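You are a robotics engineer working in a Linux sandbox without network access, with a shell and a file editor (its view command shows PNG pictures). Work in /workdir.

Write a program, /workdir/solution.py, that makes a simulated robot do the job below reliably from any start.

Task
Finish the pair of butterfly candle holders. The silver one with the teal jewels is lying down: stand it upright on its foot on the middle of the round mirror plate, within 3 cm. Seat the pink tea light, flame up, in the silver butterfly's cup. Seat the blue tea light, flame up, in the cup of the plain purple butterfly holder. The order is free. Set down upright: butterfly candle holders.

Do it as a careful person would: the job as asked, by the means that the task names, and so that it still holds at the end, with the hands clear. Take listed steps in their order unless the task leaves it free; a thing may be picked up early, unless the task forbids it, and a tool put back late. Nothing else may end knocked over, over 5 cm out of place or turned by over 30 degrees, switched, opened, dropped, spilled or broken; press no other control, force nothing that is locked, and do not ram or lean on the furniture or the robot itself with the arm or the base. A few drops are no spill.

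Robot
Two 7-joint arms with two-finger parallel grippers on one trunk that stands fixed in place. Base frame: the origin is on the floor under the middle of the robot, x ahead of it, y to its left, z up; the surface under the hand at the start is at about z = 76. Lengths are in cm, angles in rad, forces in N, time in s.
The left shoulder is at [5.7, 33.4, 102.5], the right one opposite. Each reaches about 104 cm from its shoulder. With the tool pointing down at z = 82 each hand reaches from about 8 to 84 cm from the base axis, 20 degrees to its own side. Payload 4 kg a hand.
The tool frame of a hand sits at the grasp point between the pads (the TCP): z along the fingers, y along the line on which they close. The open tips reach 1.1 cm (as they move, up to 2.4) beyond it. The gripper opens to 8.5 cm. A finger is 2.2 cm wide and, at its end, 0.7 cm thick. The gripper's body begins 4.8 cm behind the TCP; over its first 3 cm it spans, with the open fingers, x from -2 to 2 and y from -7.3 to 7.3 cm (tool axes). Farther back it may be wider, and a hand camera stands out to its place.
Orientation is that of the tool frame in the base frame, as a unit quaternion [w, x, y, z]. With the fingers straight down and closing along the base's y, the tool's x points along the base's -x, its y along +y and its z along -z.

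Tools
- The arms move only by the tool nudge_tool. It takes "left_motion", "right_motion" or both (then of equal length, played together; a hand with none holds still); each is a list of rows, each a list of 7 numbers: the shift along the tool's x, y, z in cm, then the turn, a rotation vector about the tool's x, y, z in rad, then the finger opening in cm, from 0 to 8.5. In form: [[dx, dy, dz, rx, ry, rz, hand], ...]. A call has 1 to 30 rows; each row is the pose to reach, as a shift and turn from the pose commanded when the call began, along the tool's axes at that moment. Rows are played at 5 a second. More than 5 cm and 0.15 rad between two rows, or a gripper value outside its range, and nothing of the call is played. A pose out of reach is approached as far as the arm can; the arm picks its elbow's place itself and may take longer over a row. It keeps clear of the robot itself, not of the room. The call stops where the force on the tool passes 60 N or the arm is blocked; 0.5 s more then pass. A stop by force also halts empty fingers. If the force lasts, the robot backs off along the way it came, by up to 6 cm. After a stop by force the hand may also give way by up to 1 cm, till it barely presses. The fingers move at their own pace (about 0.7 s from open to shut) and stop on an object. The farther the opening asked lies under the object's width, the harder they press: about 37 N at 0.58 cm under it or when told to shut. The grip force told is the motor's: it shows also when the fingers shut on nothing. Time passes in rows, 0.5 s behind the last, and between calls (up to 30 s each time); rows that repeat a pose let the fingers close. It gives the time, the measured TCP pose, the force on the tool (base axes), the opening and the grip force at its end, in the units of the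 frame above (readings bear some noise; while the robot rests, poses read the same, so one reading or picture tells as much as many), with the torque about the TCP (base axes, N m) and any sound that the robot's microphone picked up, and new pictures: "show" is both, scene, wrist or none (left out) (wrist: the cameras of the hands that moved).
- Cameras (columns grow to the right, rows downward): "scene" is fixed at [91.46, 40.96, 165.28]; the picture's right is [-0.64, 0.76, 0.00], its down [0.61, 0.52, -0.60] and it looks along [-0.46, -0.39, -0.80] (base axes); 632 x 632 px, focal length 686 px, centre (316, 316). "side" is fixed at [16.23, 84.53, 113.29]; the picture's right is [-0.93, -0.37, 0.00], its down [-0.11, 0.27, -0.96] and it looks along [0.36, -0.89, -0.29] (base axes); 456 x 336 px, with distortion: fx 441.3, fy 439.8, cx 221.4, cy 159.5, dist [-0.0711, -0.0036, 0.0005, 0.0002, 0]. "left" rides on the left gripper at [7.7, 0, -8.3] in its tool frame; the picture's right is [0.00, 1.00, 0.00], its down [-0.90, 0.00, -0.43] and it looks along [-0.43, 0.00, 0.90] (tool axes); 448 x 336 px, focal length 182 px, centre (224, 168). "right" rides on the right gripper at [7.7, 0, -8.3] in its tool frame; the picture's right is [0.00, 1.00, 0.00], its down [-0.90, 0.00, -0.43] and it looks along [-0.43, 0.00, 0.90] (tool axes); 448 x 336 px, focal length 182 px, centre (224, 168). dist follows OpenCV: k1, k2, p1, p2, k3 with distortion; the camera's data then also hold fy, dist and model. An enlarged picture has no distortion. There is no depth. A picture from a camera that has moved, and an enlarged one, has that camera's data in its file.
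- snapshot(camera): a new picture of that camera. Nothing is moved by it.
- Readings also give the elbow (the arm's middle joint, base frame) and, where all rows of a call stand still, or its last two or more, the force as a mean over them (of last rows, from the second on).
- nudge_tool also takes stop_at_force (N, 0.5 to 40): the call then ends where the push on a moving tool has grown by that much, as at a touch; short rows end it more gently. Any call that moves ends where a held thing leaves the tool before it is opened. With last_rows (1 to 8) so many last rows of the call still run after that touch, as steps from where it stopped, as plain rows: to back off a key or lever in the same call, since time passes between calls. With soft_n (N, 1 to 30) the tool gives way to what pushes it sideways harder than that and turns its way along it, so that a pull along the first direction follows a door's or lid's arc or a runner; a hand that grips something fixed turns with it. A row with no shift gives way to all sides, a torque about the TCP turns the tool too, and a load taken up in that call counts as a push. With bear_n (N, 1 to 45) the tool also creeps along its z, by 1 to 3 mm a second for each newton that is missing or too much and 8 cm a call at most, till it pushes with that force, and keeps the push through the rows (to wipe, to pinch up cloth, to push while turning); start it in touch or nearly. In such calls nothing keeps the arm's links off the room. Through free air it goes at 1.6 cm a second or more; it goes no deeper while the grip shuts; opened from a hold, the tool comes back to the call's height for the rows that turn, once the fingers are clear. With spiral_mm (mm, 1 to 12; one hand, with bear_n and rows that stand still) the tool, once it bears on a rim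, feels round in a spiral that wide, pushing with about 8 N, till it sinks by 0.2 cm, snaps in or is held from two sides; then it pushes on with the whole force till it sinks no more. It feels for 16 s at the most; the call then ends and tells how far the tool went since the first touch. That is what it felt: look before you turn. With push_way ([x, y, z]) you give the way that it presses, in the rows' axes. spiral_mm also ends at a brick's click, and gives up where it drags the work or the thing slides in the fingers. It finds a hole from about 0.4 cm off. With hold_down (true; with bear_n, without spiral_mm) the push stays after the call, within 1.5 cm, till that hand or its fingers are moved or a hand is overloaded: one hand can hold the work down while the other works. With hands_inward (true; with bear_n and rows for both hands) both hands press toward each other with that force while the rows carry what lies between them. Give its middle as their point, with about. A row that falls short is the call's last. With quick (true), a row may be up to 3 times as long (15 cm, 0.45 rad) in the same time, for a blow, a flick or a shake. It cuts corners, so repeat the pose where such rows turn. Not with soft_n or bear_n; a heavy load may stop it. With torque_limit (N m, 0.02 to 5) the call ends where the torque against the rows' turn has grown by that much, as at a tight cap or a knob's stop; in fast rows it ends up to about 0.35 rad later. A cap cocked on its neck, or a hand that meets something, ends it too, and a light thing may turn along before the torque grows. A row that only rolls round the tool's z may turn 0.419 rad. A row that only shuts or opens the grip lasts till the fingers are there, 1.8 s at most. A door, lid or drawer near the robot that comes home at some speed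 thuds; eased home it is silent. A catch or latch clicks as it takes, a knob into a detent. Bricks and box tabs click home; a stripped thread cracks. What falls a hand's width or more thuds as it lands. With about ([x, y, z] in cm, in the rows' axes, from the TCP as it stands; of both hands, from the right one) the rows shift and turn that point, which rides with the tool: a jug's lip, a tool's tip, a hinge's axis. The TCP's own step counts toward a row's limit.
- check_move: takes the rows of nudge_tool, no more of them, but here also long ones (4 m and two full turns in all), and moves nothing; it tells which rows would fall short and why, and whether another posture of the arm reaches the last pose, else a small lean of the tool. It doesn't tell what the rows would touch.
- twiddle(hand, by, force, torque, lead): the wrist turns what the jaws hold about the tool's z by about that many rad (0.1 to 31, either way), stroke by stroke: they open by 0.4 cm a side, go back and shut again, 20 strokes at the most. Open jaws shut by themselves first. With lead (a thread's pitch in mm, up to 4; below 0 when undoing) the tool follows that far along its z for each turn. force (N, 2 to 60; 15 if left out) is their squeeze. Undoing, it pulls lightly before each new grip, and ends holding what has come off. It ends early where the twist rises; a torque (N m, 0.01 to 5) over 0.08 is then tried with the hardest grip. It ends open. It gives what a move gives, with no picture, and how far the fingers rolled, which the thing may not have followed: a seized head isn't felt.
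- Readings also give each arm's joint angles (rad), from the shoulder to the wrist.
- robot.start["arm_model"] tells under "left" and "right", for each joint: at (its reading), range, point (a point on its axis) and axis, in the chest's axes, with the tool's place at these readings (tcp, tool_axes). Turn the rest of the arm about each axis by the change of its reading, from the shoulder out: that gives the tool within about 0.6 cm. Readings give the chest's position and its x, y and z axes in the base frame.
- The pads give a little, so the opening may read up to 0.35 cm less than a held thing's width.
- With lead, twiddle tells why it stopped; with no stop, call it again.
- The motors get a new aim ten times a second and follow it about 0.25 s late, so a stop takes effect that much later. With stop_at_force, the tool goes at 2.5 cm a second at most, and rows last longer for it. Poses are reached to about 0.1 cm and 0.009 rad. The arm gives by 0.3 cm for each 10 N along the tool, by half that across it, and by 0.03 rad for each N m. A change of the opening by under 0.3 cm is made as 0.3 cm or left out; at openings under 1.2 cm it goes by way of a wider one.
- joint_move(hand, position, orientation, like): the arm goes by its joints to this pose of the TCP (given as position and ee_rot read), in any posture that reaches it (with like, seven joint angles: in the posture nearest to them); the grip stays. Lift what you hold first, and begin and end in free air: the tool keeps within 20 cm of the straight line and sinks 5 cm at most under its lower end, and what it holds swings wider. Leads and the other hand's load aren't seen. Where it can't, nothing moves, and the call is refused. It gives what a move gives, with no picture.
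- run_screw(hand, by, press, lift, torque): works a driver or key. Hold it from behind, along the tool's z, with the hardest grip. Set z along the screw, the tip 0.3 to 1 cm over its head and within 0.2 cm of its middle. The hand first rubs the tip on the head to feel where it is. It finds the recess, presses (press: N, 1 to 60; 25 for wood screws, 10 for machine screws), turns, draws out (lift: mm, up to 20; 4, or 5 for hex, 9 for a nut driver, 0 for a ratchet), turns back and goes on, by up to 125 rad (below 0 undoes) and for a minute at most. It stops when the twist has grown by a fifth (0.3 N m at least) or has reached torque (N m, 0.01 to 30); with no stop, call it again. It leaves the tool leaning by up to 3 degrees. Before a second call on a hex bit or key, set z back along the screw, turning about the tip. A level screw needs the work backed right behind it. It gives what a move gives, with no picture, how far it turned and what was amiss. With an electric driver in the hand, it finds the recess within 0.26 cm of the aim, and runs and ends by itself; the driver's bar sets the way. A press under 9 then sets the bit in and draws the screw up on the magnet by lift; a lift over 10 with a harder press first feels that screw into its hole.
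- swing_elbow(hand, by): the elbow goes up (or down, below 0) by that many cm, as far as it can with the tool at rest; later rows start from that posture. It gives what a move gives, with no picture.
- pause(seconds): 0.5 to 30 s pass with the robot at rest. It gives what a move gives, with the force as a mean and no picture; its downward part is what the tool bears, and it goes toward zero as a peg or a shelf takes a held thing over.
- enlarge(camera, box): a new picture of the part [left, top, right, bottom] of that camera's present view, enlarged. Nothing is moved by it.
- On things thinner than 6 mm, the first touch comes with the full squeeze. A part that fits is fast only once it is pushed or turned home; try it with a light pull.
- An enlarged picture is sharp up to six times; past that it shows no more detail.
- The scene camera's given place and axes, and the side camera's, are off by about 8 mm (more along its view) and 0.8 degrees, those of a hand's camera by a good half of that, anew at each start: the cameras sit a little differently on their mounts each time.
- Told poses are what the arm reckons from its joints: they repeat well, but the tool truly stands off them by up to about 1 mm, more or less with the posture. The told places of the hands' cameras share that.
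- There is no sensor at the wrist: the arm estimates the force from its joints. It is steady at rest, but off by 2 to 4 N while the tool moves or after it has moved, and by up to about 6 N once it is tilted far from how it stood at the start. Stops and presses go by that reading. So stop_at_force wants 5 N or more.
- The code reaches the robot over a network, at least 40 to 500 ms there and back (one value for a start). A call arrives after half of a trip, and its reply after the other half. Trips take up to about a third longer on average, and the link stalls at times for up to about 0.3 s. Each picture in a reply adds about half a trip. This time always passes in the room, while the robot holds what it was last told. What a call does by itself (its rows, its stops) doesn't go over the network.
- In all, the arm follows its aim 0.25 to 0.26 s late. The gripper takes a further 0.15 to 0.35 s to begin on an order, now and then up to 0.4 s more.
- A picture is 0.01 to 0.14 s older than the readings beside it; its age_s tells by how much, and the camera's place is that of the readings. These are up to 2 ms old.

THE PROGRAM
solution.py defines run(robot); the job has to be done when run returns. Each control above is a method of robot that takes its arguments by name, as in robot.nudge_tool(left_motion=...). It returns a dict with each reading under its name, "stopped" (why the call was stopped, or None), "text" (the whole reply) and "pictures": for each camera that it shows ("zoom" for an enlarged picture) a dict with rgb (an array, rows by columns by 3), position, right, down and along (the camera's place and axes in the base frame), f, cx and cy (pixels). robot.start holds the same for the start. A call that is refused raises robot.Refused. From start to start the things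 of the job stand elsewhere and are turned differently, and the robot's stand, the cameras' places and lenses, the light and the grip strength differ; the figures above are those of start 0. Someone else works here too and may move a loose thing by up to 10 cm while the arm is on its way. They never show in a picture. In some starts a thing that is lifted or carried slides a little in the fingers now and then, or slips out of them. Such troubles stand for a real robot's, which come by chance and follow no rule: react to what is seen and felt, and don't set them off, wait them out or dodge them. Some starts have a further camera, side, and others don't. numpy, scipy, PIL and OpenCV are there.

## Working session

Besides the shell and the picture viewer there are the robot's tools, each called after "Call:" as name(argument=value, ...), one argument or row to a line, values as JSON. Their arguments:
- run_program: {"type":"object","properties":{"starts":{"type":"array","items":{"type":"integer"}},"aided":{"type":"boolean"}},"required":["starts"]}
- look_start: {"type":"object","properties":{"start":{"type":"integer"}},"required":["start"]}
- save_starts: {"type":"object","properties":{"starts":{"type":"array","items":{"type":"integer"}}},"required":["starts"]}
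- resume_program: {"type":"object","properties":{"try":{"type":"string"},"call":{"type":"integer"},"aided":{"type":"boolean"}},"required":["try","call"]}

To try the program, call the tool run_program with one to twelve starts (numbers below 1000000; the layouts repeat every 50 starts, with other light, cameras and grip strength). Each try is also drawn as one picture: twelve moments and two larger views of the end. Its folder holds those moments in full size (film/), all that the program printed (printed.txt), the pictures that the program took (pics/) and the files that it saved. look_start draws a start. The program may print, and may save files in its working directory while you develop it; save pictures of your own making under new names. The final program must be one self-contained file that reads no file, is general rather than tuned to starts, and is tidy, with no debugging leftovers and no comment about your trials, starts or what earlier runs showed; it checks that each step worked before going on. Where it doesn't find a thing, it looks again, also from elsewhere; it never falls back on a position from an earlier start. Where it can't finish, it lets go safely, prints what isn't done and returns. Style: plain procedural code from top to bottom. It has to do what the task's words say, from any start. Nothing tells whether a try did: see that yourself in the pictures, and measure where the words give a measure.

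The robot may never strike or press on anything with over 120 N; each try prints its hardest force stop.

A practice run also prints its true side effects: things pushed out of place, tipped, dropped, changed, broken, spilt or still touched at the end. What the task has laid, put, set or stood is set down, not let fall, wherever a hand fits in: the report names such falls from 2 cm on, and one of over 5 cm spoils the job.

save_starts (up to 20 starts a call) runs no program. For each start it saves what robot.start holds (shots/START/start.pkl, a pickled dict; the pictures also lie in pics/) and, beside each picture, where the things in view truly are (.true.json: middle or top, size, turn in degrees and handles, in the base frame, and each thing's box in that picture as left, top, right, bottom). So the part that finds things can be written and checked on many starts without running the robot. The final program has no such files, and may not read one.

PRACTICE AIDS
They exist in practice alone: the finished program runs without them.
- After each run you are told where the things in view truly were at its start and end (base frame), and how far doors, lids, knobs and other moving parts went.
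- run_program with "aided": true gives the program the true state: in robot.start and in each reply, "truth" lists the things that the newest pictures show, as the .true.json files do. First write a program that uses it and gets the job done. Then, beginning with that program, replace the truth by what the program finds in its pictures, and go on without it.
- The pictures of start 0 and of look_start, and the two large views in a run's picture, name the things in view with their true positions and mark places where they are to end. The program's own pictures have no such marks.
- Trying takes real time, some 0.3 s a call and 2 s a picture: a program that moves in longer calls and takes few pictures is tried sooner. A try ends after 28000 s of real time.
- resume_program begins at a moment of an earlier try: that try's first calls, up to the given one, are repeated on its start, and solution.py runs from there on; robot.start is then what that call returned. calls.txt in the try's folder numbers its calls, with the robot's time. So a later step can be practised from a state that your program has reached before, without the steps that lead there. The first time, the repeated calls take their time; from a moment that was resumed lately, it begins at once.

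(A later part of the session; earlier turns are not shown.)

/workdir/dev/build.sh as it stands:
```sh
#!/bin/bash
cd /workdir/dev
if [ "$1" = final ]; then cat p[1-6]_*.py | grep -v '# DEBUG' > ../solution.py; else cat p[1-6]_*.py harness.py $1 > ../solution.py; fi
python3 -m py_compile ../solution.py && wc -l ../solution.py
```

```bash
cd /workdir; cat dev/p6_task.py; cat dev/harness.py; cat dev/x_drop.py; cat dev/e6.py; cat dev/lv.sh; cat dev/off.py; cat dev/show.py
```

```text
# ---------------------------------------------------------------- the steps

# Places (x, y to the hand's own side, z, turn of the camera toward that side, lean) from which the hands look round.
LOOKOUTS = ((52, 27, 122, 0.0, -0.1), (48, 17, 112, 0.5, 0.0), (56, 40, 110, -0.7, 0.1), (52, 26, 108, -0.2, 0.1))
PARKING = (30, 58, 108, -0.8, 0.0)
# Where to try a light over its cup, one after the other, in cm along the tool's x and y.
RIM_SEARCH = ((-0.04, 0), (-0.12, 0), (0.08, 0), (-0.04, 0.14), (-0.04, -0.14), (-0.25, 0), (0.2, 0),
              (-0.2, 0.18), (-0.2, -0.18), (0.12, 0.18), (0.12, -0.18))


def station(hand, place):
    """The tool's pose at a lookout or at the parking place, and the postures for it, the best first."""
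    x, y, z, spin, lean = place
    side = 1 if hand == "left" else -1
    pose = np.array([x, side * y, z], float), tool_rotation(np.pi + side * spin, lean)
    q = postures_for(hand, pose, 100)
    return pose, q[np.argsort(0.15 * np.linalg.norm(q - joints(hand), axis=1) - comfort(hand, q, OPEN))]


def go_to(hand, place):
    """Take the empty hand to a lookout or to its parking place; it rises first if it finds no way."""
    for _ in range(3):
        pose, postures = station(hand, place)
        if np.linalg.norm(pose[0] - S.aim[hand][0]) < 1:
            return
        for q in postures[:3]:
            route = joint_route(hand, q)
            if route is not None:
                return travel(hand, route, pose)
        glide(hand, [shifted(S.aim[hand], 7 * UP)], stop_at_force=15)
    raise Setback(f"the {hand} arm finds no clear way")


def prepare(robot):
    S.robot, S.reading, S.rng = robot, robot.start, np.random.default_rng(0)
    S.things, S.cameras, S.planned, S.held, S.setbacks = {}, {}, {}, None, 0
    S.doubted, S.seen_seated, S.lookouts, S.failures = set(), set(), list(LOOKOUTS), dict.fromkeys(PLACES, 0)
    S.corner, S.table_found = np.array([38.0, -80.0, TABLE_Z]), False
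    S.gap = {hand: OPEN for hand in HANDS}
    S.aim = {hand: tool_pose(hand) for hand in HANDS}
    S.parked = {hand: station(hand, PARKING)[1][0] for hand in HANDS}
    for hand in HANDS:
        calibrate(hand, robot.start)


def survey():
    """Find all five things, from further lookouts if need be; forget those that are nowhere to be seen."""
    missing = ["mirror", *HOLDERS, *LIGHTS]
    in_cups = [(light, PLACES[light]) for light in LIGHTS if light not in undone()]
    for lookout in S.lookouts:
        for hand in sorted(HANDS, key=lambda hand: S.aim[hand][0][2]):
            go_to(hand, lookout)
        S.reading = S.robot.pause(seconds=0.5)
        views = [snapshot(hand) for hand in HANDS]
        S.table_found = S.table_found or find_table(views[1])
        missing = [name for name in missing if not find(name, views)]
        hidden = [light for light, holder in in_cups if holder not in missing and seated(light, holder)]
        missing = [name for name in missing if name not in hidden]
        if S.table_found and not missing:
            break
    for name in missing:
        S.things.pop(name, None)
    S.doubted = set()
    S.seen_seated = {light for light in S.seen_seated if seated(light, PLACES[light])}


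def steady_view(hand, place, radius):
    """A close look once the arm has come to rest; later moves start from where the tool then truly stands."""
    S.reading = S.robot.pause(seconds=0.5)
    view = close_up(hand, place, radius)
    S.aim[hand] = view.tool
    return view


def confirm(view, name, reach):
    """Correct the pose of a thing that should lie within `reach` of where it was last seen."""
    pose, share = track(view, name, reach)
    if share < SURE[name]:
        S.doubted.add(name)
        raise Setback(f"the {LABELS[name]} is not where it was")
    S.things[name] = pose
    if name in LIGHTS and seated(name, PLACES[name]):
        S.seen_seated.add(name)


def check_hold(job):
    if abs(S.reading[job.hand + "_finger_gap"] - job.width) > (0.9 if job.name in HOLDERS else 0.4):
        raise Setback(f"the {LABELS[job.name]} is not held right")


def measure_hold(job, view):
    """See how the thing lies between the fingers now."""
    check_hold(job)
    pose, axes = compose(view.tool, job.held), view.tool[1]
    shape, scale = shape_of(job.name), pixels_per_cm(view, view.tool[0])
    shifts = shifts_within(1.2, 0.08)[:, [0, 2, 1]] @ axes.T
    turned = [twisted(pose, np.r_[0, 0, 0, angle * axes[:, 1]], view.tool[0]) for angle in np.arange(-4, 5) * 0.1]
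    fits = [fit(view, job.name, shape, rough, freedom_of([0.2, 0.05, 0.2], [0.02, 0.06, 0.02], axes), 0.25 * scale, view.tool[0])
            for rough in [pose] + likely_poses(view, job.name, shape, turned, shifts, 1 + 0.05 * scale, 3)]
    pose, share = max(fits, key=lambda found: found[1])
    if share > SURE[job.name]:
        job.held = compose(invert(view.tool), pose)
    S.things[job.name] = compose(view.tool, job.held)


def pick_up(job):
    """Close in on the thing in stages, looking again at each, then grip it and lift it a little."""
    hand, name = job.hand, job.name
    set_fingers(hand, job.opening)
    route = joint_route(hand, job.posture)
    if route is None:
        raise Setback(f"the {hand} arm finds no clear way")
    travel(hand, route, approach(job, 1))
    planned, under = grip_frame(name), cup_under(name)
    for share, onward in ((1, 0.45), (0.45, 0), (0, 0)):
        view = steady_view(hand, middle_of(name, S.things[name]), 7.5 if name in HOLDERS else 5.0 if under else 3.5)
        if under:
            confirm(view, under, 1.0)
        confirm(view, name, 1.5)
        if np.linalg.norm(rotvec(planned[1].T @ grip_frame(name)[1])) > 0.3 or cup_under(name) != under or seated(name, under):
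            raise Setback(f"the {LABELS[name]} lies otherwise than it seemed")
        if share == 0 and np.linalg.norm(approach(job, 0)[0] - S.aim[hand][0]) > 0.6:
            raise Setback(f"the {LABELS[name]} has shifted")
        glide(hand, [approach(job, share), approach(job, onward)], step=0.6, stop_at_force=8)
    set_fingers(hand, 0)
    check_hold(job)
    S.held = name
    glide(hand, [shifted(S.aim[hand], (3 if name in HOLDERS else 2) * UP)], step=1.0)
    check_hold(job)


def carry(job):
    """Take the held thing to the hover over its goal: low along straight lines, or else by the joints."""
    hand = job.hand
    score, _, legs = best_route(job, joints(hand)[None], S.aim[hand], 36, min(EASY, job.score - 0.1))
    if score < TIGHT / 2:
        glide(hand, [shifted(S.aim[hand], 5 * UP)])
        above = shifted(put_hover(job), 6 * UP)
        q = best_posture(hand, above, put_legs(job))
        route = None if q is None else joint_route(hand, q, job.carried, load_of(job))
        if route is None:
            raise Setback(f"no clear way to carry the {LABELS[job.name]}")
        travel(hand, route, above)
        legs = [([put_hover(job)],)]
    for leg in legs:
        check_hold(job)
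        glide(hand, leg[0])
    check_hold(job)


def let_go(job):
    """Open the fingers, draw the hand clear and see how the thing has come to rest."""
    S.things[job.name] = compose(tool_pose(job.hand), job.held)
    set_fingers(job.hand, job.release)
    S.held = None
    S.things[job.name] = nearest_rest(job.name, S.things[job.name])
    glide(job.hand, way_out(job, S.aim[job.hand]), step=1.5)
    view = steady_view(job.hand, middle_of(job.name, S.things[job.name]), 8.0 if job.name in HOLDERS else 4.6)
    if job.into:
        confirm(view, job.into, 0.6)
    confirm(view, job.name, 1.5)


def set_down(job):
    """Lower the held thing till it touches, and let go."""
    hand = job.hand
    measure_hold(job, steady_view(hand, middle_of(job.name, compose(S.aim[hand], job.held)), 9.0 if job.name in HOLDERS else 3.2))
    glide(hand, [put_hover(job), shifted(put_pose(job), 1.0 * UP)], step=0.6, stop_at_force=8)
    move(hand, [shifted(put_pose(job), -1.0 * UP)], step=0.2, stop_at_force=5)
    check_hold(job)
    let_go(job)


def aim_at_cup(job, view, reach):
    """Fit the cup and the held light in one picture; the goal puts the light's bottom in the cup as the hand holds it.

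    Over that goal, the light is past the rim below `inside_height`, and the fingers meet the rim at `release_height`.
    """
    confirm(view, job.into, reach)
    measure_hold(job, view)
    job.goal = cup_of(S.things[job.into]), job.attitude @ job.held[1]
    tips = apply(put_pose(job), [(1.1, 0, 2.2), (-1.1, 0, 2.2)])[:, 2].min() - job.goal[0][2]
    job.release_height = max(CUP_RIM - CUP_FLOOR - tips, 0.4)
    job.inside_height = CUP_RIM - CUP_FLOOR - 0.2 - LIGHT_RADIUS * tilt_of(job.goal)
    if job.release_height > job.inside_height - 0.05 or tilt_of(job.goal) > 0.16:
        raise Setback(f"the {LABELS[job.name]} has slid in the fingers")


def seat(job):
    """Lower the held light into the cup, feeling for the rim, and let go once it is inside."""
    hand = job.hand
    job.attitude = put_pose(job)[1]
    aim_at_cup(job, steady_view(hand, cup_of(S.things[job.into]) + 3.2 * UP, 6.0), 1.5)
    glide(hand, [put_hover(job)])
    for miss in RIM_SEARCH:
        glide(hand, [shifted(put_pose(job), 2.2 * UP)], step=0.6)
        aim_at_cup(job, steady_view(hand, cup_of(S.things[job.into]) + 1.8 * UP, 4.4), 0.4)
        put = shifted(put_pose(job), job.attitude[:, :2] @ miss * (1, 1, 0))
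        glide(hand, [shifted(put, 2.2 * UP), shifted(put, 1.8 * UP)], step=0.2)
        for _ in range(2):
            stopped = move(hand, [shifted(put, job.release_height * UP)], step=0.15, stop_at_force=5)
            height = tool_pose(hand)[0][2] - put[0][2]
            if not stopped or not job.release_height + 0.1 < height < 1.25:
                break
        check_hold(job)
        if height < min(job.inside_height, 1.1):
            return let_go(job)
    raise Setback(f"the {LABELS[job.name]} does not go into the cup")


def set_aside(job):
    """Stand the held thing on a free part of the table, so that the step can be begun afresh."""
    hand = job.hand
    glide(hand, [shifted(S.aim[hand], 4 * UP)], stop_at_force=15)
    pose, job.into, job.score = compose(S.aim[hand], job.held), None, 0.5
    upright = rotmat(np.cross(pose[1][:, 2], UP) / np.sinc(tilt_of(pose) / np.pi)) @ pose[1]
    choices = []
    for spot in free_spots(job.name, 5):
        for spin in (0, 0.8, -0.8):
            job.goal = spot, turn("z", spin) @ upright
            choices.append((min(best_route(job, joints(hand)[None], S.aim[hand], 8, 0.4)[0], 0.4) - 0.01 * len(choices), job.goal))
    if not choices:
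        raise Setback("there is no free place on the table")
    job.goal = max(choices, key=lambda choice: choice[0])[1]
    carry(job)
    set_down(job)


def recover(job):
    """After a setback: put down what is still held, and take the open hand clear."""
    hand = job.hand
    S.reading = S.robot.pause(seconds=1.0)
    if S.held and S.reading[hand + "_finger_gap"] > 1.0:
        try:
            return set_aside(job)
        except Setback as setback:
            print("Could not set it aside:", setback)
    if S.held:
        S.things[job.name] = nearest_rest(job.name, compose(tool_pose(hand), job.held))
        if S.reading[hand + "_finger_gap"] > 1.0:
            drop = compose(S.aim[hand], job.held)[0][2] - S.things[job.name][0][2]
            move(hand, [shifted(S.aim[hand], -(drop + 1) * UP)], step=0.5, stop_at_force=6)
        S.held = None
    set_fingers(hand, max(job.release, S.gap[hand]))
    if S.aim[hand][0][2] < TABLE_Z + 18:
        move(hand, way_out(job, S.aim[hand]), step=1.5, stop_at_force=15)


def standing_on_mirror():
    return ("silver" in S.things and "mirror" in S.things and tilt_of(S.things["silver"]) < 0.1
            and np.linalg.norm((S.things["silver"][0] - S.things["mirror"][0])[:2]) < 1.6)


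def undone():
    """The things that are not yet where they belong."""
    return [name for name, place in PLACES.items()
            if not (name in S.seen_seated and seated(name, place) if name in LIGHTS else standing_on_mirror())]


def next_job():
    for name in sorted(undone(), key=lambda name: S.failures[name] // 4):
        target = PLACES[name]
        if name not in S.things or target not in S.things or tilt_of(S.things[target]) > 0.1:
            continue
        if name == "silver":
            job = plan_standing()
        else:
            job = plan_seating(name, target) or plan_moving(name)
        if job:
            return job
    return None


def transfer(job):
    go_to(HANDS[job.hand == "left"], PARKING)
    try:
        pick_up(job)
        carry(job)
        if job.into:
            seat(job)
        else:
            set_down(job)
    except Setback:
        S.failures[job.name] += 1
        recover(job)
        raise


def run(robot):
    prepare(robot)
    for rounds_left in range(26, -1, -1):
        try:
            survey()
            if not undone() or rounds_left == 0:
                break
            job = next_job() if S.table_found else None
            if job is None:
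                S.doubted, S.lookouts = {*undone(), *map(PLACES.get, undone())}, S.lookouts[1:] + S.lookouts[:1]
                raise Setback("nothing can be done with what is in view")
            transfer(job)
        except Setback as setback:
            print("Setback:", setback)
            S.setbacks += 1
            if S.setbacks > 15:
                break
    for name in undone():
        print(f"Not done: the {LABELS[name]} is not in its place.")
    if not undone():
        print("Done: the silver holder stands on the mirror and both tea lights are seated.")


# ======== practice harness
import pickle, builtins, time as _time
np.set_printoptions(precision=2,suppress=True,linewidth=170)
NAMES={'silver':'jewelled butterfly candle holder','purple':'plain butterfly candle holder','mirror':'mirror candle plate','pink':'pink battery tea light','blue':'blue battery tea light'}
H=SimpleNamespace(truth={},log=[],tag='',fresh=set())
def poses_of(truth):
    T={t['name']:t for t in truth if 'centre' in t}; out={}
    for k,n in NAMES.items():
        if n not in T: continue
        t=T[n]; R=Rotation.from_euler('ZX',[t['yaw'],-t['tilt']],degrees=True).as_matrix()
        out[k]=(np.array(t['centre'])-R[:,2]*{'silver':5.35,'purple':5.35,'mirror':0.15}.get(k,1.85),R)
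    return out
def say(*a):
    with open('log.txt','a') as f: builtins.print('%4.0f'%S.reading['time_s'],*a,file=f)
def print(*a): say('PRINT',*a); builtins.print(*a)
def err(name,pose):
    if name not in H.truth or pose is None: return ''
    t=H.truth[name]; d=middle_of(name,pose)-middle_of(name,t)
    a=np.degrees(np.linalg.norm(rotvec(pose[1]@t[1].T)) if name in HOLDERS else np.arccos(np.clip(pose[1][:,2]@t[1][:,2],-1,1)))
    return 'err %s %.1fdeg%s'%(d,a,' BAD' if np.linalg.norm(d)>0.9 or a>7 else '')+('' if name in H.fresh else ' (stale)')
def wrap(fname,after=None,before=None):
    f=globals()[fname]
    def g(*a,**k):
        if before: before(*a,**k)
        r=f(*a,**k)
        if after: after(r,*a,**k)
        return r
    globals()[fname]=g
def _view(v,reading,key,hand):
    tr=poses_of(reading.get('truth',[])); H.truth.update(tr); H.fresh=set(tr); v.index=len(H.log)
    p=dict(reading['pictures'][key]); p['rgb']=cv2.imencode('.png',p['rgb'])[1]
    H.log.append(dict(hand=hand,pic=p,gap=v.gap,tool=tool_pose(hand,reading),truth=dict(H.truth),fresh=H.fresh,things=dict(S.things),held=S.held,corner=S.corner,calls=[],q={h:reading[h+'_joint angles'] for h in HANDS},raw=[t for t in reading.get('truth',[]) if t['name'] in NAMES.values()]))
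wrap('view_of',_view)
def _rec(kind):
    def f(r,view,name,*a):
        H.log[view.index]['calls'].append((kind,name,a,r)); say('   ',kind,name,view.hand[0],'#%d'%view.index,'share %.2f'%r[1],err(name,r[0]))
    return f
wrap('track',_rec('track')); wrap('search',_rec('search'))
wrap('find',lambda r,name,views:say('  find',name,r,middle_of(name,S.things[name]) if r else '','tilt %.2f'%tilt_of(S.things[name]) if r else '',err(name,S.things.get(name))))
wrap('find_table',lambda r,v:say('  table',r,S.corner,S.corner[:2]-(H.truth['silver'][0][:2]-(40.1,89.5)) if 'silver' in H.truth else ''))
wrap('calibrate',lambda r,h,rd:say('calib',h,'%.2f'%r,S.cameras[h].mount[0]-S.cameras[h].told[0]))
def _hold(r,job,view):
    H.log[view.index]['calls'].append(('hold',job.name,(job.grip,job.width),job.held)); g=invert(job.grip)
    say('    hold',job.name,'#%d'%view.index,'gap',view.gap,job.held[0]-g[0],np.degrees(rotvec(job.held[1]@g[1].T)),err(job.name,S.things[job.name]))
wrap('measure_hold',_hold)
wrap('transfer',before=lambda j:say('JOB',j.name,j.hand,'into',j.into,'score %.2f chain %.2f cost %.2f'%(j.score,j.chain,j.cost),'goal',j.goal[0],round(np.degrees(heading_of(j.goal[1][:,1]))),'cpu %.0f'%_time.process_time()))
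wrap('let_go',before=lambda j:say('  let go at',tool_pose(j.hand)[0]-put_pose(j)[0],S.reading['stopped']))
wrap('set_aside',before=lambda j:say('  SET ASIDE'))
wrap('travel',before=lambda h,r,p:S.held and say('  BY JOINTS',len(r)))
wrap('joint_route',lambda r,h,g,*a:r is None and say('  NO ROUTE',h,joints(h).tolist(),g.tolist()))
wrap('move',lambda r,h,*a,**k:r and say('    stop',h,r[:90],tool_pose(h)[0],S.reading[h+'_force']))
_run=run
def run(robot):
    try: _run(robot)
    except Exception:
        import traceback; say(traceback.format_exc()); raise
    finally: say('END cpu %.0f'%_time.process_time()); pickle.dump(H.log,open('views.pkl','wb'))

# ---- practice only: let go of the held thing at a chosen moment, to rehearse the recoveries
_move2=move; _carry2=carry; _seat2=seat
D=SimpleNamespace(rng=None,done={},job=None,phase=None)
def fake_slip(hand):
    say('  INJECTED DROP',S.held,D.phase,compose(tool_pose(hand),D.job.held)[0],'tilt %.2f'%tilt_of(compose(tool_pose(hand),D.job.held)))
    D.done[S.held]=D.done.get(S.held,0)+1; D.phase=None
    _move2(hand,[S.aim[hand]]*5,min(D.job.width+1.6,8.5)); _move2(hand,[shifted(S.aim[hand],1.0*UP)]*5,min(D.job.width+1.6,8.5)); 
    if S.held in HOLDERS: _move2(hand,[shifted(backed(S.aim[hand],5),4*UP)])
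    _move2(hand,[S.aim[hand]]*5,0)
    return 'the held thing left the tool (injected)'
def move(hand,waypoints,gap=None,**k):
    if S.held and D.phase=='carry' and len(waypoints)>3:
        poses=steps_along(S.aim[hand],waypoints,1.5,0.08); n=max(1,int(len(poses)*D.share))
        return _move2(hand,poses[:n],gap,**k) or fake_slip(hand)
    return _move2(hand,waypoints,gap,**k)
def carry(job):
    if D.rng is None: D.rng=np.random.default_rng(int(abs(S.robot.start['pictures']['left']['rgb'].astype(int).sum()))%100000+SEED)
    D.job=job; D.phase=None
    if D.done.get(job.name,0)<COUNT and MODES.get(job.name):
        D.phase=D.rng.choice(MODES[job.name]); D.share=D.rng.uniform(0.05,1)
    return _carry2(job)
def seat(job):
    if D.phase in ('rim','near'):
        a=D.rng.uniform(0,2*np.pi); r=D.rng.uniform(0.2,0.9); h=D.rng.uniform(1.9,5.5); off=r*np.array([np.cos(a),np.sin(a),0])
        if D.phase=='near': off=D.rng.uniform(1.2,4.5)*S.things[job.into][1][:,1]; h=5.5
        _move2(job.hand,[shifted(put_pose(job),off+h*UP)]); say('  offset',off,h)
        raise Setback(fake_slip(job.hand))
    return _seat2(job)
exec(open('off.py').read())
for spec in sys.argv[1:]:
    name,idx=spec.split(':'); r=Run(name); load(int(name.split('start')[1])%50); prepare(S.robot); r.cams=None
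    for i in map(int,idx.split(',')):
        v=r.view(i); S.corner=r.L[8]['corner']; c=r.L[i]['calls'][0]; t=time.time(); p,s=search(v,c[1],*c[2]); S.things[c[1]]=p
        print(name,i,c[1],'%.2f'%s,middle_of(c[1],p),'tilt %.2f'%tilt_of(p),cup_under(c[1]),end=' ')
        j=plan_moving(c[1]); print(j and (j.hand,round(j.score,2),round(j.chain,2),round(j.cost,2),j.width,j.goal[0],approach(j,0)[1][:,2]),round(time.time()-t))
#!/bin/bash
# brief log view
for f in /workdir/runs/$1/log.txt; do echo "== $f"; grep -E "${2:-JOB|PRINT|BAD|INJECT|NO ROUTE|SET ASIDE|BY JOINTS|False|Error|File|END|let go|offset}" $f | grep -v 'find.*True.*stale' | cut -c1-${W:-135} | awk '!s[substr($0,5)]++'; done
import pickle,json,glob,time,sys,os
src=''.join(open(f).read() for f in sorted(glob.glob('/workdir/dev/p[0-9]_*.py')))
exec(src)
np.set_printoptions(precision=2,suppress=True,linewidth=160)
def truth_of(s):
    T={}
    for f in glob.glob(f'/workdir/shots/{s}/pics/*.true.json'):
        for t in json.load(open(f))['things']:
            if 'centre' in t: T[t['name']]=t
    return T
NAMES={'silver':'jewelled butterfly candle holder','purple':'plain butterfly candle holder','mirror':'mirror candle plate','pink':'pink battery tea light','blue':'blue battery tea light'}
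def poses_of(T):
    out={}
    for k,n in NAMES.items():
        if n not in T: continue
        t=T[n]; R=Rotation.from_euler('ZX',[t['yaw'],-t['tilt']],degrees=True).as_matrix()
        out[k]=(np.array(t['centre'])-R[:,2]*{'silver':5.35,'purple':5.35,'mirror':0.15}.get(k,1.85),R)
    return out
def load(s):
    d=pickle.load(open(f'/workdir/shots/{s}/start.pkl','rb'))
    S.robot=SimpleNamespace(start=d); S.reading=d; S.things=poses_of(truth_of(s)); S.corner=np.r_[S.things['silver'][0][:2]-(40.1,89.5),76]
    S.planned={}; S.gap={h:8.5 for h in HANDS}; S.aim={h:tool_pose(h) for h in HANDS}
import tile
S.cameras={}
def draw(view,pose,outline,im=None,col=(255,0,0),k=2):
    if im is None: im=cv2.resize(np.clip(view.rgb,0,255).astype(np.uint8),None,fx=k,fy=k,interpolation=cv2.INTER_CUBIC)
    if len(outline):
        for u in project(view,apply(pose,outline[:,:3])): cv2.circle(im,tuple(np.round(((u+0.5)*k-0.5)*8).astype(int).tolist()),7,col,-1,cv2.LINE_AA,3)
    return im
def logs(pattern):
    for d in sorted(glob.glob('/workdir/runs/'+pattern)):
        try: L=pickle.load(open(d+'/log.pkl','rb'))
        except Exception: continue
        def rd(e): h=e['hand']; return {'pictures':{h:e['pic']},h+'_finger_gap':e['gap'],h+'_position':e['tool'][0],h+'_ee_rot':np.roll(Rotation.from_matrix(e['tool'][1]).as_quat(),1)}
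        for e in L:
            if e['tag']=='startfingers': calibrate(e['hand'],rd(e))
        for i,e in enumerate(L):
            if 'hand' in e: yield d.split('/')[-1]+'/%d'%i,e['tag'],(lambda e=e:view_of(rd(e),e['hand'],e['hand'])),e['truth']
def tune(obs,make,P,sig,rounds=6,width=1.0):
    """obs: list of [view,name,pose0,freedom]; make(P)->shape"""
    P=np.array(P,float); P0=P.copy(); sig=np.array(sig,float); m=len(P); xs=[]
    for v,name,pose,fr in obs:
        p,q=fit(v,name,make(P),pose,fr,12); w=rotvec(p[1]@pose[1].T); xs.append(np.linalg.lstsq(fr.T,np.r_[p[0]-pose[0],w],rcond=None)[0])
    for it in range(rounds):
        H=np.diag(1/sig**2); g=(P0-P)/sig**2; keep=[]; tot=[]
        for (v,name,pose,fr),x in zip(obs,xs):
            now=twisted(pose,x@fr,pose[0]); ol=make(P)(v,now); u,n=outline_pixels(v,now,ol); off=np.arange(-5,5.1,0.5)
            st,be,ce=edge_belief(v,name,u[:,None]+off[:,None]*n[:,None],n[:,None],now[0]); be*=np.where(ol[:,9:]>0,ce,1)
            b,h,a=st[:,:-2],st[:,1:-1],st[:,2:]; r,c=np.nonzero((h>b)&(h>=a)&(be[:,1:-1]>0.2)); f=off[c+1]+0.25*((b-a)/(b-2*h+a-1e-6))[r,c]
            w=be[r,c+1]*np.exp(-0.5*(f/(width*(2 if it<rounds//2 else 1)))**2); tot.append(w.sum()/len(ol))
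            Jx=np.column_stack([((project(v,apply(twisted(pose,(x+0.01*e)@fr,pose[0]),ol[:,:3]))-u)*n).sum(1)/0.01 for e in np.eye(len(x))])[r]
            cols=[]
            for e in np.eye(m):
                for d in (1e-4,-1e-4,1e-6):
                    o2=make(P+d*e)(v,now)
                    if len(o2)==len(ol): break
                cols.append(((project(v,apply(now,o2[:,:3]))-u)*n).sum(1)/d if len(o2)==len(ol) else 0*u[:,0])
            Jp=np.column_stack(cols)[r]; A=np.linalg.inv(Jx.T@(w[:,None]*Jx)+np.eye(len(x))); B=Jx.T@(w[:,None]*Jp); gx=Jx.T@(w*f)-x
            H+=Jp.T@(w[:,None]*Jp)-B.T@A@B; g+=Jp.T@(w*f)-B.T@A@gx; keep.append((A,B,gx))
        dP=np.linalg.solve(H,g); P+=dP
        for x,(A,B,gx) in zip(xs,keep): x+=A@(gx-B@dP)
    print('P',P.round(3).tolist(),'\nsd',np.sqrt(np.diag(np.linalg.inv(H))).round(3).tolist(),'share',np.percentile(tot,[0,50,100]))
    return P,[twisted(pose,x@fr,pose[0]) for (v,name,pose,fr),x in zip(obs,xs)]
class Run:
    def __init__(s,name):
        s.dir=glob.glob('/workdir/runs/'+name)[0]; s.L=pickle.load(open(s.dir+'/views.pkl','rb')); s.cams=None
    def rd(s,i):
        e=s.L[i]; h=e['hand']; p=dict(e['pic']); p['rgb']=cv2.imdecode(p['rgb'],-1)
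        return {'pictures':{h:p},h+'_finger_gap':e['gap'],h+'_position':e['tool'][0],h+'_ee_rot':np.roll(Rotation.from_matrix(e['tool'][1]).as_quat(),1)}
    def view(s,i):
        if s.cams is None:
            S.cameras={}
            for k in (0,1): calibrate(s.L[k]['hand'],s.rd(k))
            s.cams=S.cameras
        S.cameras=s.cams; e=s.L[i]; S.things=dict(e['things']); S.held=e['held']; S.corner=e['corner']
        return view_of(s.rd(i),e['hand'],e['hand'])
def runs(pattern):
    for d in sorted(glob.glob('/workdir/runs/'+pattern)):
        if os.path.exists(d+'/views.pkl'): yield Run(d.split('/')[-1])
exec(open('off.py').read())
ims=[]; k=int(os.environ.get('K',1))
for spec in sys.argv[2:]:
    name,idx=spec.split(':'); r=Run(name)
    for i in map(int,idx.split(',')):
        v=r.view(i); im=draw(v,None,[],k=k)
        for kind,name,a,res in r.L[i]['calls']:
            pose=compose(v.tool,res) if kind=='hold' else res[0]
            if pose is not None and not os.environ.get('RAW'): draw(v,pose,shape_of(name)(v,pose),im,(255,0,0) if kind=='hold' else (0,255,0),k)
        cv2.putText(im,r.dir[-7:]+' #%d'%i,(4,18),0,0.6,(255,255,0),2); ims.append(im)
tile.tile(ims,int(sys.argv[1]),'a.png')
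```

```bash
cd /workdir/dev; ./build.sh; ls ../runs | tail -8
```

```text
1513 ../solution.py
013_start3
013_start5
013_start6
013_start8
014_start12
014_start14
014_start15
014_start16
```

Call:
run_program(
  starts=[6,8,17,18,19,20],
  aided=true,
)

```text
start 6: the program ran to its end; ended at 388 s after 213 calls; force stops 0; side effects: none; picture: runs/015_start6/film.png
truly, at the start (base frame, cm): jewelled butterfly candle holder middle [72.9, 10.3, 77.8], turned 154.0 degrees; mirror candle plate top [55.1, 0.2, 76.3], turned -93.0 degrees; pink battery tea light middle [53.1, 11.6, 77.8], turned -120.0 degrees; tea light cup top [75.1, 14.7, 79.0], turned 154.0 degrees; blue battery tea light middle [45.7, 33.7, 77.8], turned -134.0 degrees; plain holder cup top [41.1, -23.5, 76.4], turned -142.0 degrees; plain butterfly candle holder middle [40.7, -22.8, 81.4], turned -150.0 degrees; mirror candle plate middle [55.1, 0.2, 76.1], turned -93.0 degrees; hot glue stick middle [66.9, -29.0, 87.3], turned 10.0 degrees; glue gun switch middle [68.9, -28.6, 89.3], slid to 0.0 (shut 0.0, open 0.7); seven-stone rhinestone strip middle [64.0, 39.1, 76.1], turned -86.0 degrees; tweezers leg middle [67.0, 28.3, 76.4], turned to -0.0 degrees (shut 0.0, open 4.0); tweezers middle [67.7, 27.9, 76.5], turned 7.0 degrees; seven-stone rhinestone strip middle [66.0, 39.3, 76.1], turned -86.0 degrees; wax gem picker middle [69.0, 31.5, 76.3], turned -4.0 degrees; hot glue stick middle [66.7, -12.3, 76.5], turned 123.0 degrees
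truly, at the end (base frame, cm): jewelled butterfly candle holder middle [55.1, -0.2, 81.7], turned -90.0 degrees; mirror candle plate top [55.1, 0.2, 76.3], turned -93.0 degrees; pink battery tea light middle [55.9, -0.3, 78.5], turned 146.0 degrees; tea light cup top [55.9, -0.2, 76.7], turned -90.0 degrees; blue battery tea light middle [41.2, -23.5, 78.2], turned -71.0 degrees; plain holder cup top [41.1, -23.5, 76.4], turned -142.0 degrees; lamp arm middle [82.9, -36.1, 117.2], turned to 0.0 degrees (shut -60.0, open 60.0); glue gun switch middle [68.9, -28.6, 89.3], slid to 0.0 (shut 0.0, open 0.7); hot glue stick middle [66.9, -29.0, 87.3], turned 10.0 degrees; glue gun trigger middle [70.8, -28.3, 83.8], slid to -0.0 (shut 0.0, open 0.8); cordless glue gun middle [72.6, -28.0, 82.5], turned 10.0 degrees
truly, parts that move: glue gun switch slides from 0 (shut) to 7 (open) mm: 0 at the start, 0 to 0 on the way, 0 at the end; tweezers leg turns from 0 (shut) to 4 (open) degrees: -0 at the start, -0 to -0 on the way, -0 at the end; glue gun trigger slides from 0 (shut) to 8 (open) mm: -0 at the start, -0 to -0 on the way, -0 at the end; lamp arm turns from -60 (shut) to 60 (open) degrees: 0 at the start, 0 to 0 on the way, 0 at the end
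Setback: the left arm cannot travel: it found no way there; nothing moved
Setback: the left arm cannot travel: it found no way there; nothing moved
Setback: the right arm cannot travel: it found no way there; nothing moved
Done: the silver holder stands on the mirror and both tea lights are seated.

start 8: the program ran to its end; ended at 298 s after 151 calls; force stops 0; side effects: none; picture: runs/015_start8/film.png
truly, at the start (base frame, cm): jewelled butterfly candle holder middle [77.9, 10.3, 77.8], turned 154.0 degrees; mirror candle plate top [47.5, -5.3, 76.3], turned -7.0 degrees; pink battery tea light middle [42.4, 19.4, 77.8], turned -8.0 degrees; tea light cup top [80.1, 14.7, 79.0], turned 154.0 degrees; blue battery tea light middle [55.4, 18.0, 77.8], turned -147.0 degrees; plain holder cup top [54.2, -23.0, 76.4], turned 119.0 degrees; mirror candle plate middle [47.5, -5.3, 76.1], turned -7.0 degrees; plain butterfly candle holder middle [54.9, -22.7, 81.4], turned 111.0 degrees; tweezers middle [72.7, 27.9, 76.5], turned 7.0 degrees; tweezers leg middle [72.0, 28.4, 76.4], turned to -0.0 degrees (shut 0.0, open 4.0); hot glue stick middle [71.9, -29.0, 87.3], turned 10.0 degrees; glue gun switch middle [73.9, -28.6, 89.3], slid to 0.0 (shut 0.0, open 0.7); seven-stone rhinestone strip middle [69.0, 39.2, 76.1], turned -86.0 degrees; wax gem picker middle [74.0, 31.5, 76.3], turned -4.0 degrees; seven-stone rhinestone strip middle [71.0, 39.3, 76.1], turned -86.0 degrees; large rhinestone sheet middle [76.5, 20.0, 76.0], turned -72.0 degrees
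truly, at the end (base frame, cm): jewelled butterfly candle holder middle [47.1, -4.6, 81.7], turned -150.0 degrees; mirror candle plate top [47.5, -5.3, 76.3], turned -7.0 degrees; pink battery tea light middle [47.4, -5.3, 78.5], turned -97.0 degrees; tea light cup top [47.5, -5.3, 76.7], turned -150.0 degrees; blue battery tea light middle [54.1, -23.0, 78.2], turned -155.0 degrees; plain holder cup top [54.2, -23.0, 76.4], turned 120.0 degrees; lamp arm middle [87.9, -36.1, 117.2], turned to 0.0 degrees (shut -60.0, open 60.0); glue gun switch middle [73.9, -28.6, 89.3], slid to 0.0 (shut 0.0, open 0.7); hot glue stick middle [71.9, -29.0, 87.3], turned 10.0 degrees; plain butterfly candle holder middle [54.9, -22.7, 81.4], turned 112.0 degrees
truly, parts that move: tweezers leg turns from 0 (shut) to 4 (open) degrees: -0 at the start, -0 to -0 on the way, -0 at the end; glue gun switch slides from 0 (shut) to 7 (open) mm: 0 at the start, 0 to 0 on the way, 0 at the end; glue gun trigger slides from 0 (shut) to 8 (open) mm: -0 at the start, -0 to -0 on the way, -0 at the end; lamp arm turns from -60 (shut) to 60 (open) degrees: 0 at the start, 0 to 0 on the way, 0 at the end
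Setback: the silver holder is not where it was
Done: the silver holder stands on the mirror and both tea lights are seated.

start 17: the program ran to its end; ended at 1685 s after 861 calls; force stops 0; side effects: tealight broken; spare sheet was pushed out of place; ice was pushed out of place; butterfly holder was dropped, not set down; picture: runs/015_start17/film.png
truly, at the start (base frame, cm): jewelled butterfly candle holder middle [77.9, 0.3, 77.8], turned 154.0 degrees; mirror candle plate top [55.7, -6.8, 76.3], turned 109.0 degrees; pink battery tea light middle [57.0, 6.9, 77.8], turned 170.0 degrees; tea light cup top [80.1, 4.7, 79.0], turned 154.0 degrees; blue battery tea light middle [47.4, 39.9, 77.8], turned -162.0 degrees; plain holder cup top [46.3, -31.6, 76.4], turned -62.0 degrees; mirror candle plate middle [55.7, -6.8, 76.1], turned 109.0 degrees; plain butterfly candle holder middle [45.6, -31.9, 81.4], turned -70.0 degrees; hot glue stick middle [71.7, -22.3, 76.5], turned 123.0 degrees; hot glue stick middle [72.7, -21.6, 76.5], turned 128.0 degrees; hot glue stick middle [71.9, -39.0, 87.3], turned 10.0 degrees; glue gun switch middle [73.9, -38.6, 89.3], slid to 0.0 (shut 0.0, open 0.7); glue gun trigger middle [75.8, -38.3, 83.8], slid to -0.0 (shut 0.0, open 0.8); cordless glue gun middle [77.6, -38.0, 82.5], turned 10.0 degrees; silicone glue mat middle [76.7, -34.4, 76.1], turned -88.0 degrees; clear cabochon middle [78.1, 7.8, 76.2], turned -90.0 degrees
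truly, at the end (base frame, cm): jewelled butterfly candle holder middle [88.8, -8.1, 79.6], turned 56.0 degrees; mirror candle plate top [55.7, -6.8, 76.3], turned 109.0 degrees; pink battery tea light middle [57.7, 36.9, 77.8], turned 103.0 degrees; tea light cup top [84.7, -5.6, 81.0], turned 56.0 degrees; blue battery tea light middle [48.9, 18.0, 77.8], turned -172.0 degrees; plain holder cup top [46.3, -31.6, 76.4], turned -62.0 degrees; tweezers leg middle [72.0, 18.3, 76.4], turned to -0.0 degrees (shut 0.0, open 4.0); tweezers middle [72.7, 17.9, 76.5], turned 7.0 degrees; wax gem picker middle [73.9, 22.0, 76.3], turned 5.0 degrees; mirror candle plate middle [55.7, -6.8, 76.1], turned 109.0 degrees; seven-stone rhinestone strip middle [66.7, 36.1, 76.1], turned -117.0 degrees; four-stone rhinestone strip middle [73.1, 7.9, 76.1], turned 106.0 degrees; seven-stone rhinestone strip middle [68.5, 35.2, 76.1], turned -117.0 degrees; seven-stone rhinestone strip middle [70.3, 34.3, 76.1], turned -117.0 degrees; spare rhinestone sheet middle [71.2, 33.8, 76.0], turned -117.0 degrees; seven-stone rhinestone strip middle [72.1, 33.4, 76.1], turned -117.0 degrees
truly, parts that move: glue gun switch slides from 0 (shut) to 7 (open) mm: 0 at the start, 0 to 0 on the way, 0 at the end; glue gun trigger slides from 0 (shut) to 8 (open) mm: -0 at the start, -0 to -0 on the way, -0 at the end; lamp arm turns from -60 (shut) to 60 (open) degrees: 0 at the start, 0 to 0 on the way, 0 at the end; tweezers leg turns from 0 (shut) to 4 (open) degrees: -0 at the start, -0 to -0 on the way, -0 at the end
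Setback: the left arm stopped: stopped in row 6 (left hand): the held thing left the tool; the commanded pose is now the measured one
Setback: the blue tea light is not held right
Setback: the blue tea light is not held right
Setback: the blue tea light is not held right
Setback: nothing can be done with what is in view
Setback: nothing can be done with what is in view
Setback: nothing can be done with what is in view
Setback: the left arm stopped: stopped in row 5 (left hand): the force on the tool changed by as much as was asked; the commanded pose now lies on the row's line, as far along as the tool got
Setback: the pink tea light is not where it was
Setback: the pink tea light lies otherwise than it seemed
Setback: nothing can be done with what is in view
Setback: nothing can be done with what is in view
Setback: nothing can be done with what is in view
Setback: the silver holder is not where it was
Setback: nothing can be done with what is in view
Setback: the blue tea light is not held right
Not done: the blue tea light is not in its place.
Not done: the silver holder is not in its place.
Not done: the pink tea light is not in its place.

start 18: the program ran to its end; ended at 275 s after 143 calls; force stops 0; side effects: none; picture: runs/015_start18/film.png
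truly, at the start (base frame, cm): jewelled butterfly candle holder middle [77.9, 5.3, 77.8], turned 154.0 degrees; mirror candle plate top [59.3, -8.9, 76.3], turned -9.0 degrees; pink battery tea light middle [46.0, 32.2, 77.8], turned 22.0 degrees; tea light cup top [80.1, 9.7, 79.0], turned 154.0 degrees; blue battery tea light middle [61.0, 18.8, 77.8], turned -123.0 degrees; plain holder cup top [58.7, -42.7, 76.4], turned 11.0 degrees; hot glue stick middle [71.9, -34.0, 87.3], turned 10.0 degrees; mirror candle plate middle [59.3, -8.9, 76.1], turned -9.0 degrees; glue gun trigger middle [75.8, -33.3, 83.8], slid to -0.0 (shut 0.0, open 0.8); cordless glue gun middle [77.6, -33.0, 82.5], turned 10.0 degrees; hot glue stick middle [71.7, -17.3, 76.5], turned 123.0 degrees; plain butterfly candle holder middle [58.8, -43.5, 81.4], turned 3.0 degrees; hot glue stick middle [72.7, -16.6, 76.5], turned 128.0 degrees; tweezers leg middle [72.0, 23.3, 76.4], turned to -0.0 degrees (shut 0.0, open 4.0); tweezers middle [72.7, 22.9, 76.5], turned 7.0 degrees; seven-stone rhinestone strip middle [69.0, 34.1, 76.1], turned -86.0 degrees
truly, at the end (base frame, cm): jewelled butterfly candle holder middle [59.1, -8.7, 81.7], turned 0.0 degrees; mirror candle plate top [59.3, -8.9, 76.3], turned -9.0 degrees; pink battery tea light middle [59.1, -7.8, 78.5], turned 112.0 degrees; tea light cup top [59.1, -7.9, 76.7], turned 0.0 degrees; blue battery tea light middle [58.9, -42.7, 78.2], turned 151.0 degrees; plain holder cup top [58.7, -42.7, 76.4], turned 11.0 degrees; lamp arm middle [87.9, -41.1, 117.2], turned to 0.0 degrees (shut -60.0, open 60.0); hot glue stick middle [71.9, -34.0, 87.3], turned 10.0 degrees
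truly, parts that move: glue gun trigger slides from 0 (shut) to 8 (open) mm: -0 at the start, -0 to -0 on the way, -0 at the end; tweezers leg turns from 0 (shut) to 4 (open) degrees: -0 at the start, -0 to -0 on the way, -0 at the end; lamp arm turns from -60 (shut) to 60 (open) degrees: 0 at the start, 0 to 0 on the way, 0 at the end
Done: the silver holder stands on the mirror and both tea lights are seated.

start 19: the program ran to its end; ended at 350 s after 191 calls; force stops 0; side effects: none; picture: runs/015_start19/film.png
truly, at the start (base frame, cm): jewelled butterfly candle holder middle [77.9, 5.3, 77.8], turned 154.0 degrees; mirror candle plate top [57.4, -7.7, 76.3], turned -12.0 degrees; pink battery tea light middle [48.6, 5.4, 77.8], turned -172.0 degrees; tea light cup top [80.1, 9.7, 79.0], turned 154.0 degrees; blue battery tea light middle [46.1, 40.7, 77.8], turned -113.0 degrees; plain holder cup top [58.1, -36.7, 76.4], turned 26.0 degrees; mirror candle plate middle [57.4, -7.7, 76.1], turned -12.0 degrees; hot glue stick middle [71.9, -34.0, 87.3], turned 10.0 degrees; plain butterfly candle holder middle [58.4, -37.4, 81.4], turned 18.0 degrees; glue gun switch middle [73.9, -33.6, 89.3], slid to 0.0 (shut 0.0, open 0.7); hot glue stick middle [71.7, -17.3, 76.5], turned 123.0 degrees; hot glue stick middle [72.7, -16.6, 76.5], turned 128.0 degrees; tweezers middle [72.7, 22.9, 76.5], turned 7.0 degrees; tweezers leg middle [72.0, 23.3, 76.4], turned to -0.0 degrees (shut 0.0, open 4.0); glue gun trigger middle [75.8, -33.3, 83.8], slid to -0.0 (shut 0.0, open 0.8); seven-stone rhinestone strip middle [69.0, 34.1, 76.1], turned -86.0 degrees
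truly, at the end (base frame, cm): jewelled butterfly candle holder middle [57.2, -7.5, 81.7], turned -120.0 degrees; mirror candle plate top [57.4, -7.7, 76.3], turned -12.0 degrees; pink battery tea light middle [58.0, -7.9, 78.5], turned 162.0 degrees; tea light cup top [57.9, -7.9, 76.7], turned -120.0 degrees; blue battery tea light middle [58.1, -36.8, 78.2], turned 173.0 degrees; plain holder cup top [58.1, -36.7, 76.4], turned 26.0 degrees; lamp arm middle [87.9, -41.1, 117.2], turned to 0.0 degrees (shut -60.0, open 60.0); glue gun switch middle [73.9, -33.6, 89.3], slid to 0.0 (shut 0.0, open 0.7); hot glue stick middle [71.9, -34.0, 87.3], turned 10.0 degrees
truly, parts that move: glue gun switch slides from 0 (shut) to 7 (open) mm: 0 at the start, 0 to 0 on the way, 0 at the end; tweezers leg turns from 0 (shut) to 4 (open) degrees: -0 at the start, -0 to -0 on the way, -0 at the end; glue gun trigger slides from 0 (shut) to 8 (open) mm: -0 at the start, -0 to -0 on the way, -0 at the end; lamp arm turns from -60 (shut) to 60 (open) degrees: 0 at the start, 0 to 0 on the way, 0 at the end
Done: the silver holder stands on the mirror and both tea lights are seated.

start 20: the program ran to its end; ended at 361 s after 178 calls; force stops 0; side effects: none; picture: runs/015_start20/film.png
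truly, at the start (base frame, cm): jewelled butterfly candle holder middle [77.9, 0.3, 77.8], turned 154.0 degrees; mirror candle plate top [55.3, -12.2, 76.3], turned -80.0 degrees; pink battery tea light middle [43.4, 16.3, 77.8], turned 45.0 degrees; tea light cup top [80.1, 4.7, 79.0], turned 154.0 degrees; blue battery tea light middle [43.7, 35.8, 77.8], turned -161.0 degrees; plain holder cup top [48.9, -29.6, 76.4], turned 141.0 degrees; plain butterfly candle holder middle [49.5, -29.0, 81.4], turned 133.0 degrees; seven-stone rhinestone strip middle [69.0, 29.1, 76.1], turned -86.0 degrees; mirror candle plate middle [55.3, -12.2, 76.1], turned -80.0 degrees; seven-stone rhinestone strip middle [71.0, 29.3, 76.1], turned -86.0 degrees; tweezers leg middle [72.0, 18.3, 76.4], turned to -0.0 degrees (shut 0.0, open 4.0); tweezers middle [72.7, 17.9, 76.5], turned 7.0 degrees; seven-stone rhinestone strip middle [73.0, 29.4, 76.1], turned -86.0 degrees; wax gem picker middle [74.0, 21.5, 76.3], turned -4.0 degrees; spare rhinestone sheet middle [74.0, 29.5, 76.0], turned -86.0 degrees; seven-stone rhinestone strip middle [75.0, 29.6, 76.1], turned -86.0 degrees
truly, at the end (base frame, cm): jewelled butterfly candle holder middle [54.9, -12.1, 81.7], turned -165.0 degrees; mirror candle plate top [55.3, -12.2, 76.3], turned -80.0 degrees; pink battery tea light middle [55.1, -12.9, 78.5], turned -41.0 degrees; tea light cup top [55.1, -12.9, 76.7], turned -165.0 degrees; blue battery tea light middle [48.9, -29.6, 78.2], turned -175.0 degrees; plain holder cup top [48.9, -29.6, 76.4], turned 141.0 degrees; lamp arm middle [87.9, -46.1, 117.2], turned to 0.0 degrees (shut -60.0, open 60.0); glue gun switch middle [73.9, -38.6, 89.3], slid to 0.0 (shut 0.0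, open 0.7); hot glue stick middle [71.9, -39.0, 87.3], turned 10.0 degrees; plain butterfly candle holder middle [49.5, -29.0, 81.4], turned 133.0 degrees
truly, parts that move: tweezers leg turns from 0 (shut) to 4 (open) degrees: -0 at the start, -0 to -0 on the way, -0 at the end; glue gun switch slides from 0 (shut) to 7 (open) mm: 0 at the start, 0 to 0 on the way, 0 at the end; lamp arm turns from -60 (shut) to 60 (open) degrees: 0 at the start, 0 to 0 on the way, 0 at the end; glue gun trigger slides from 0 (shut) to 8 (open) mm: -0 at the start, -0 to -0 on the way, -0 at the end
Setback: the pink tea light is not where it was
Done: the silver holder stands on the mirror and both tea lights are seated.
```

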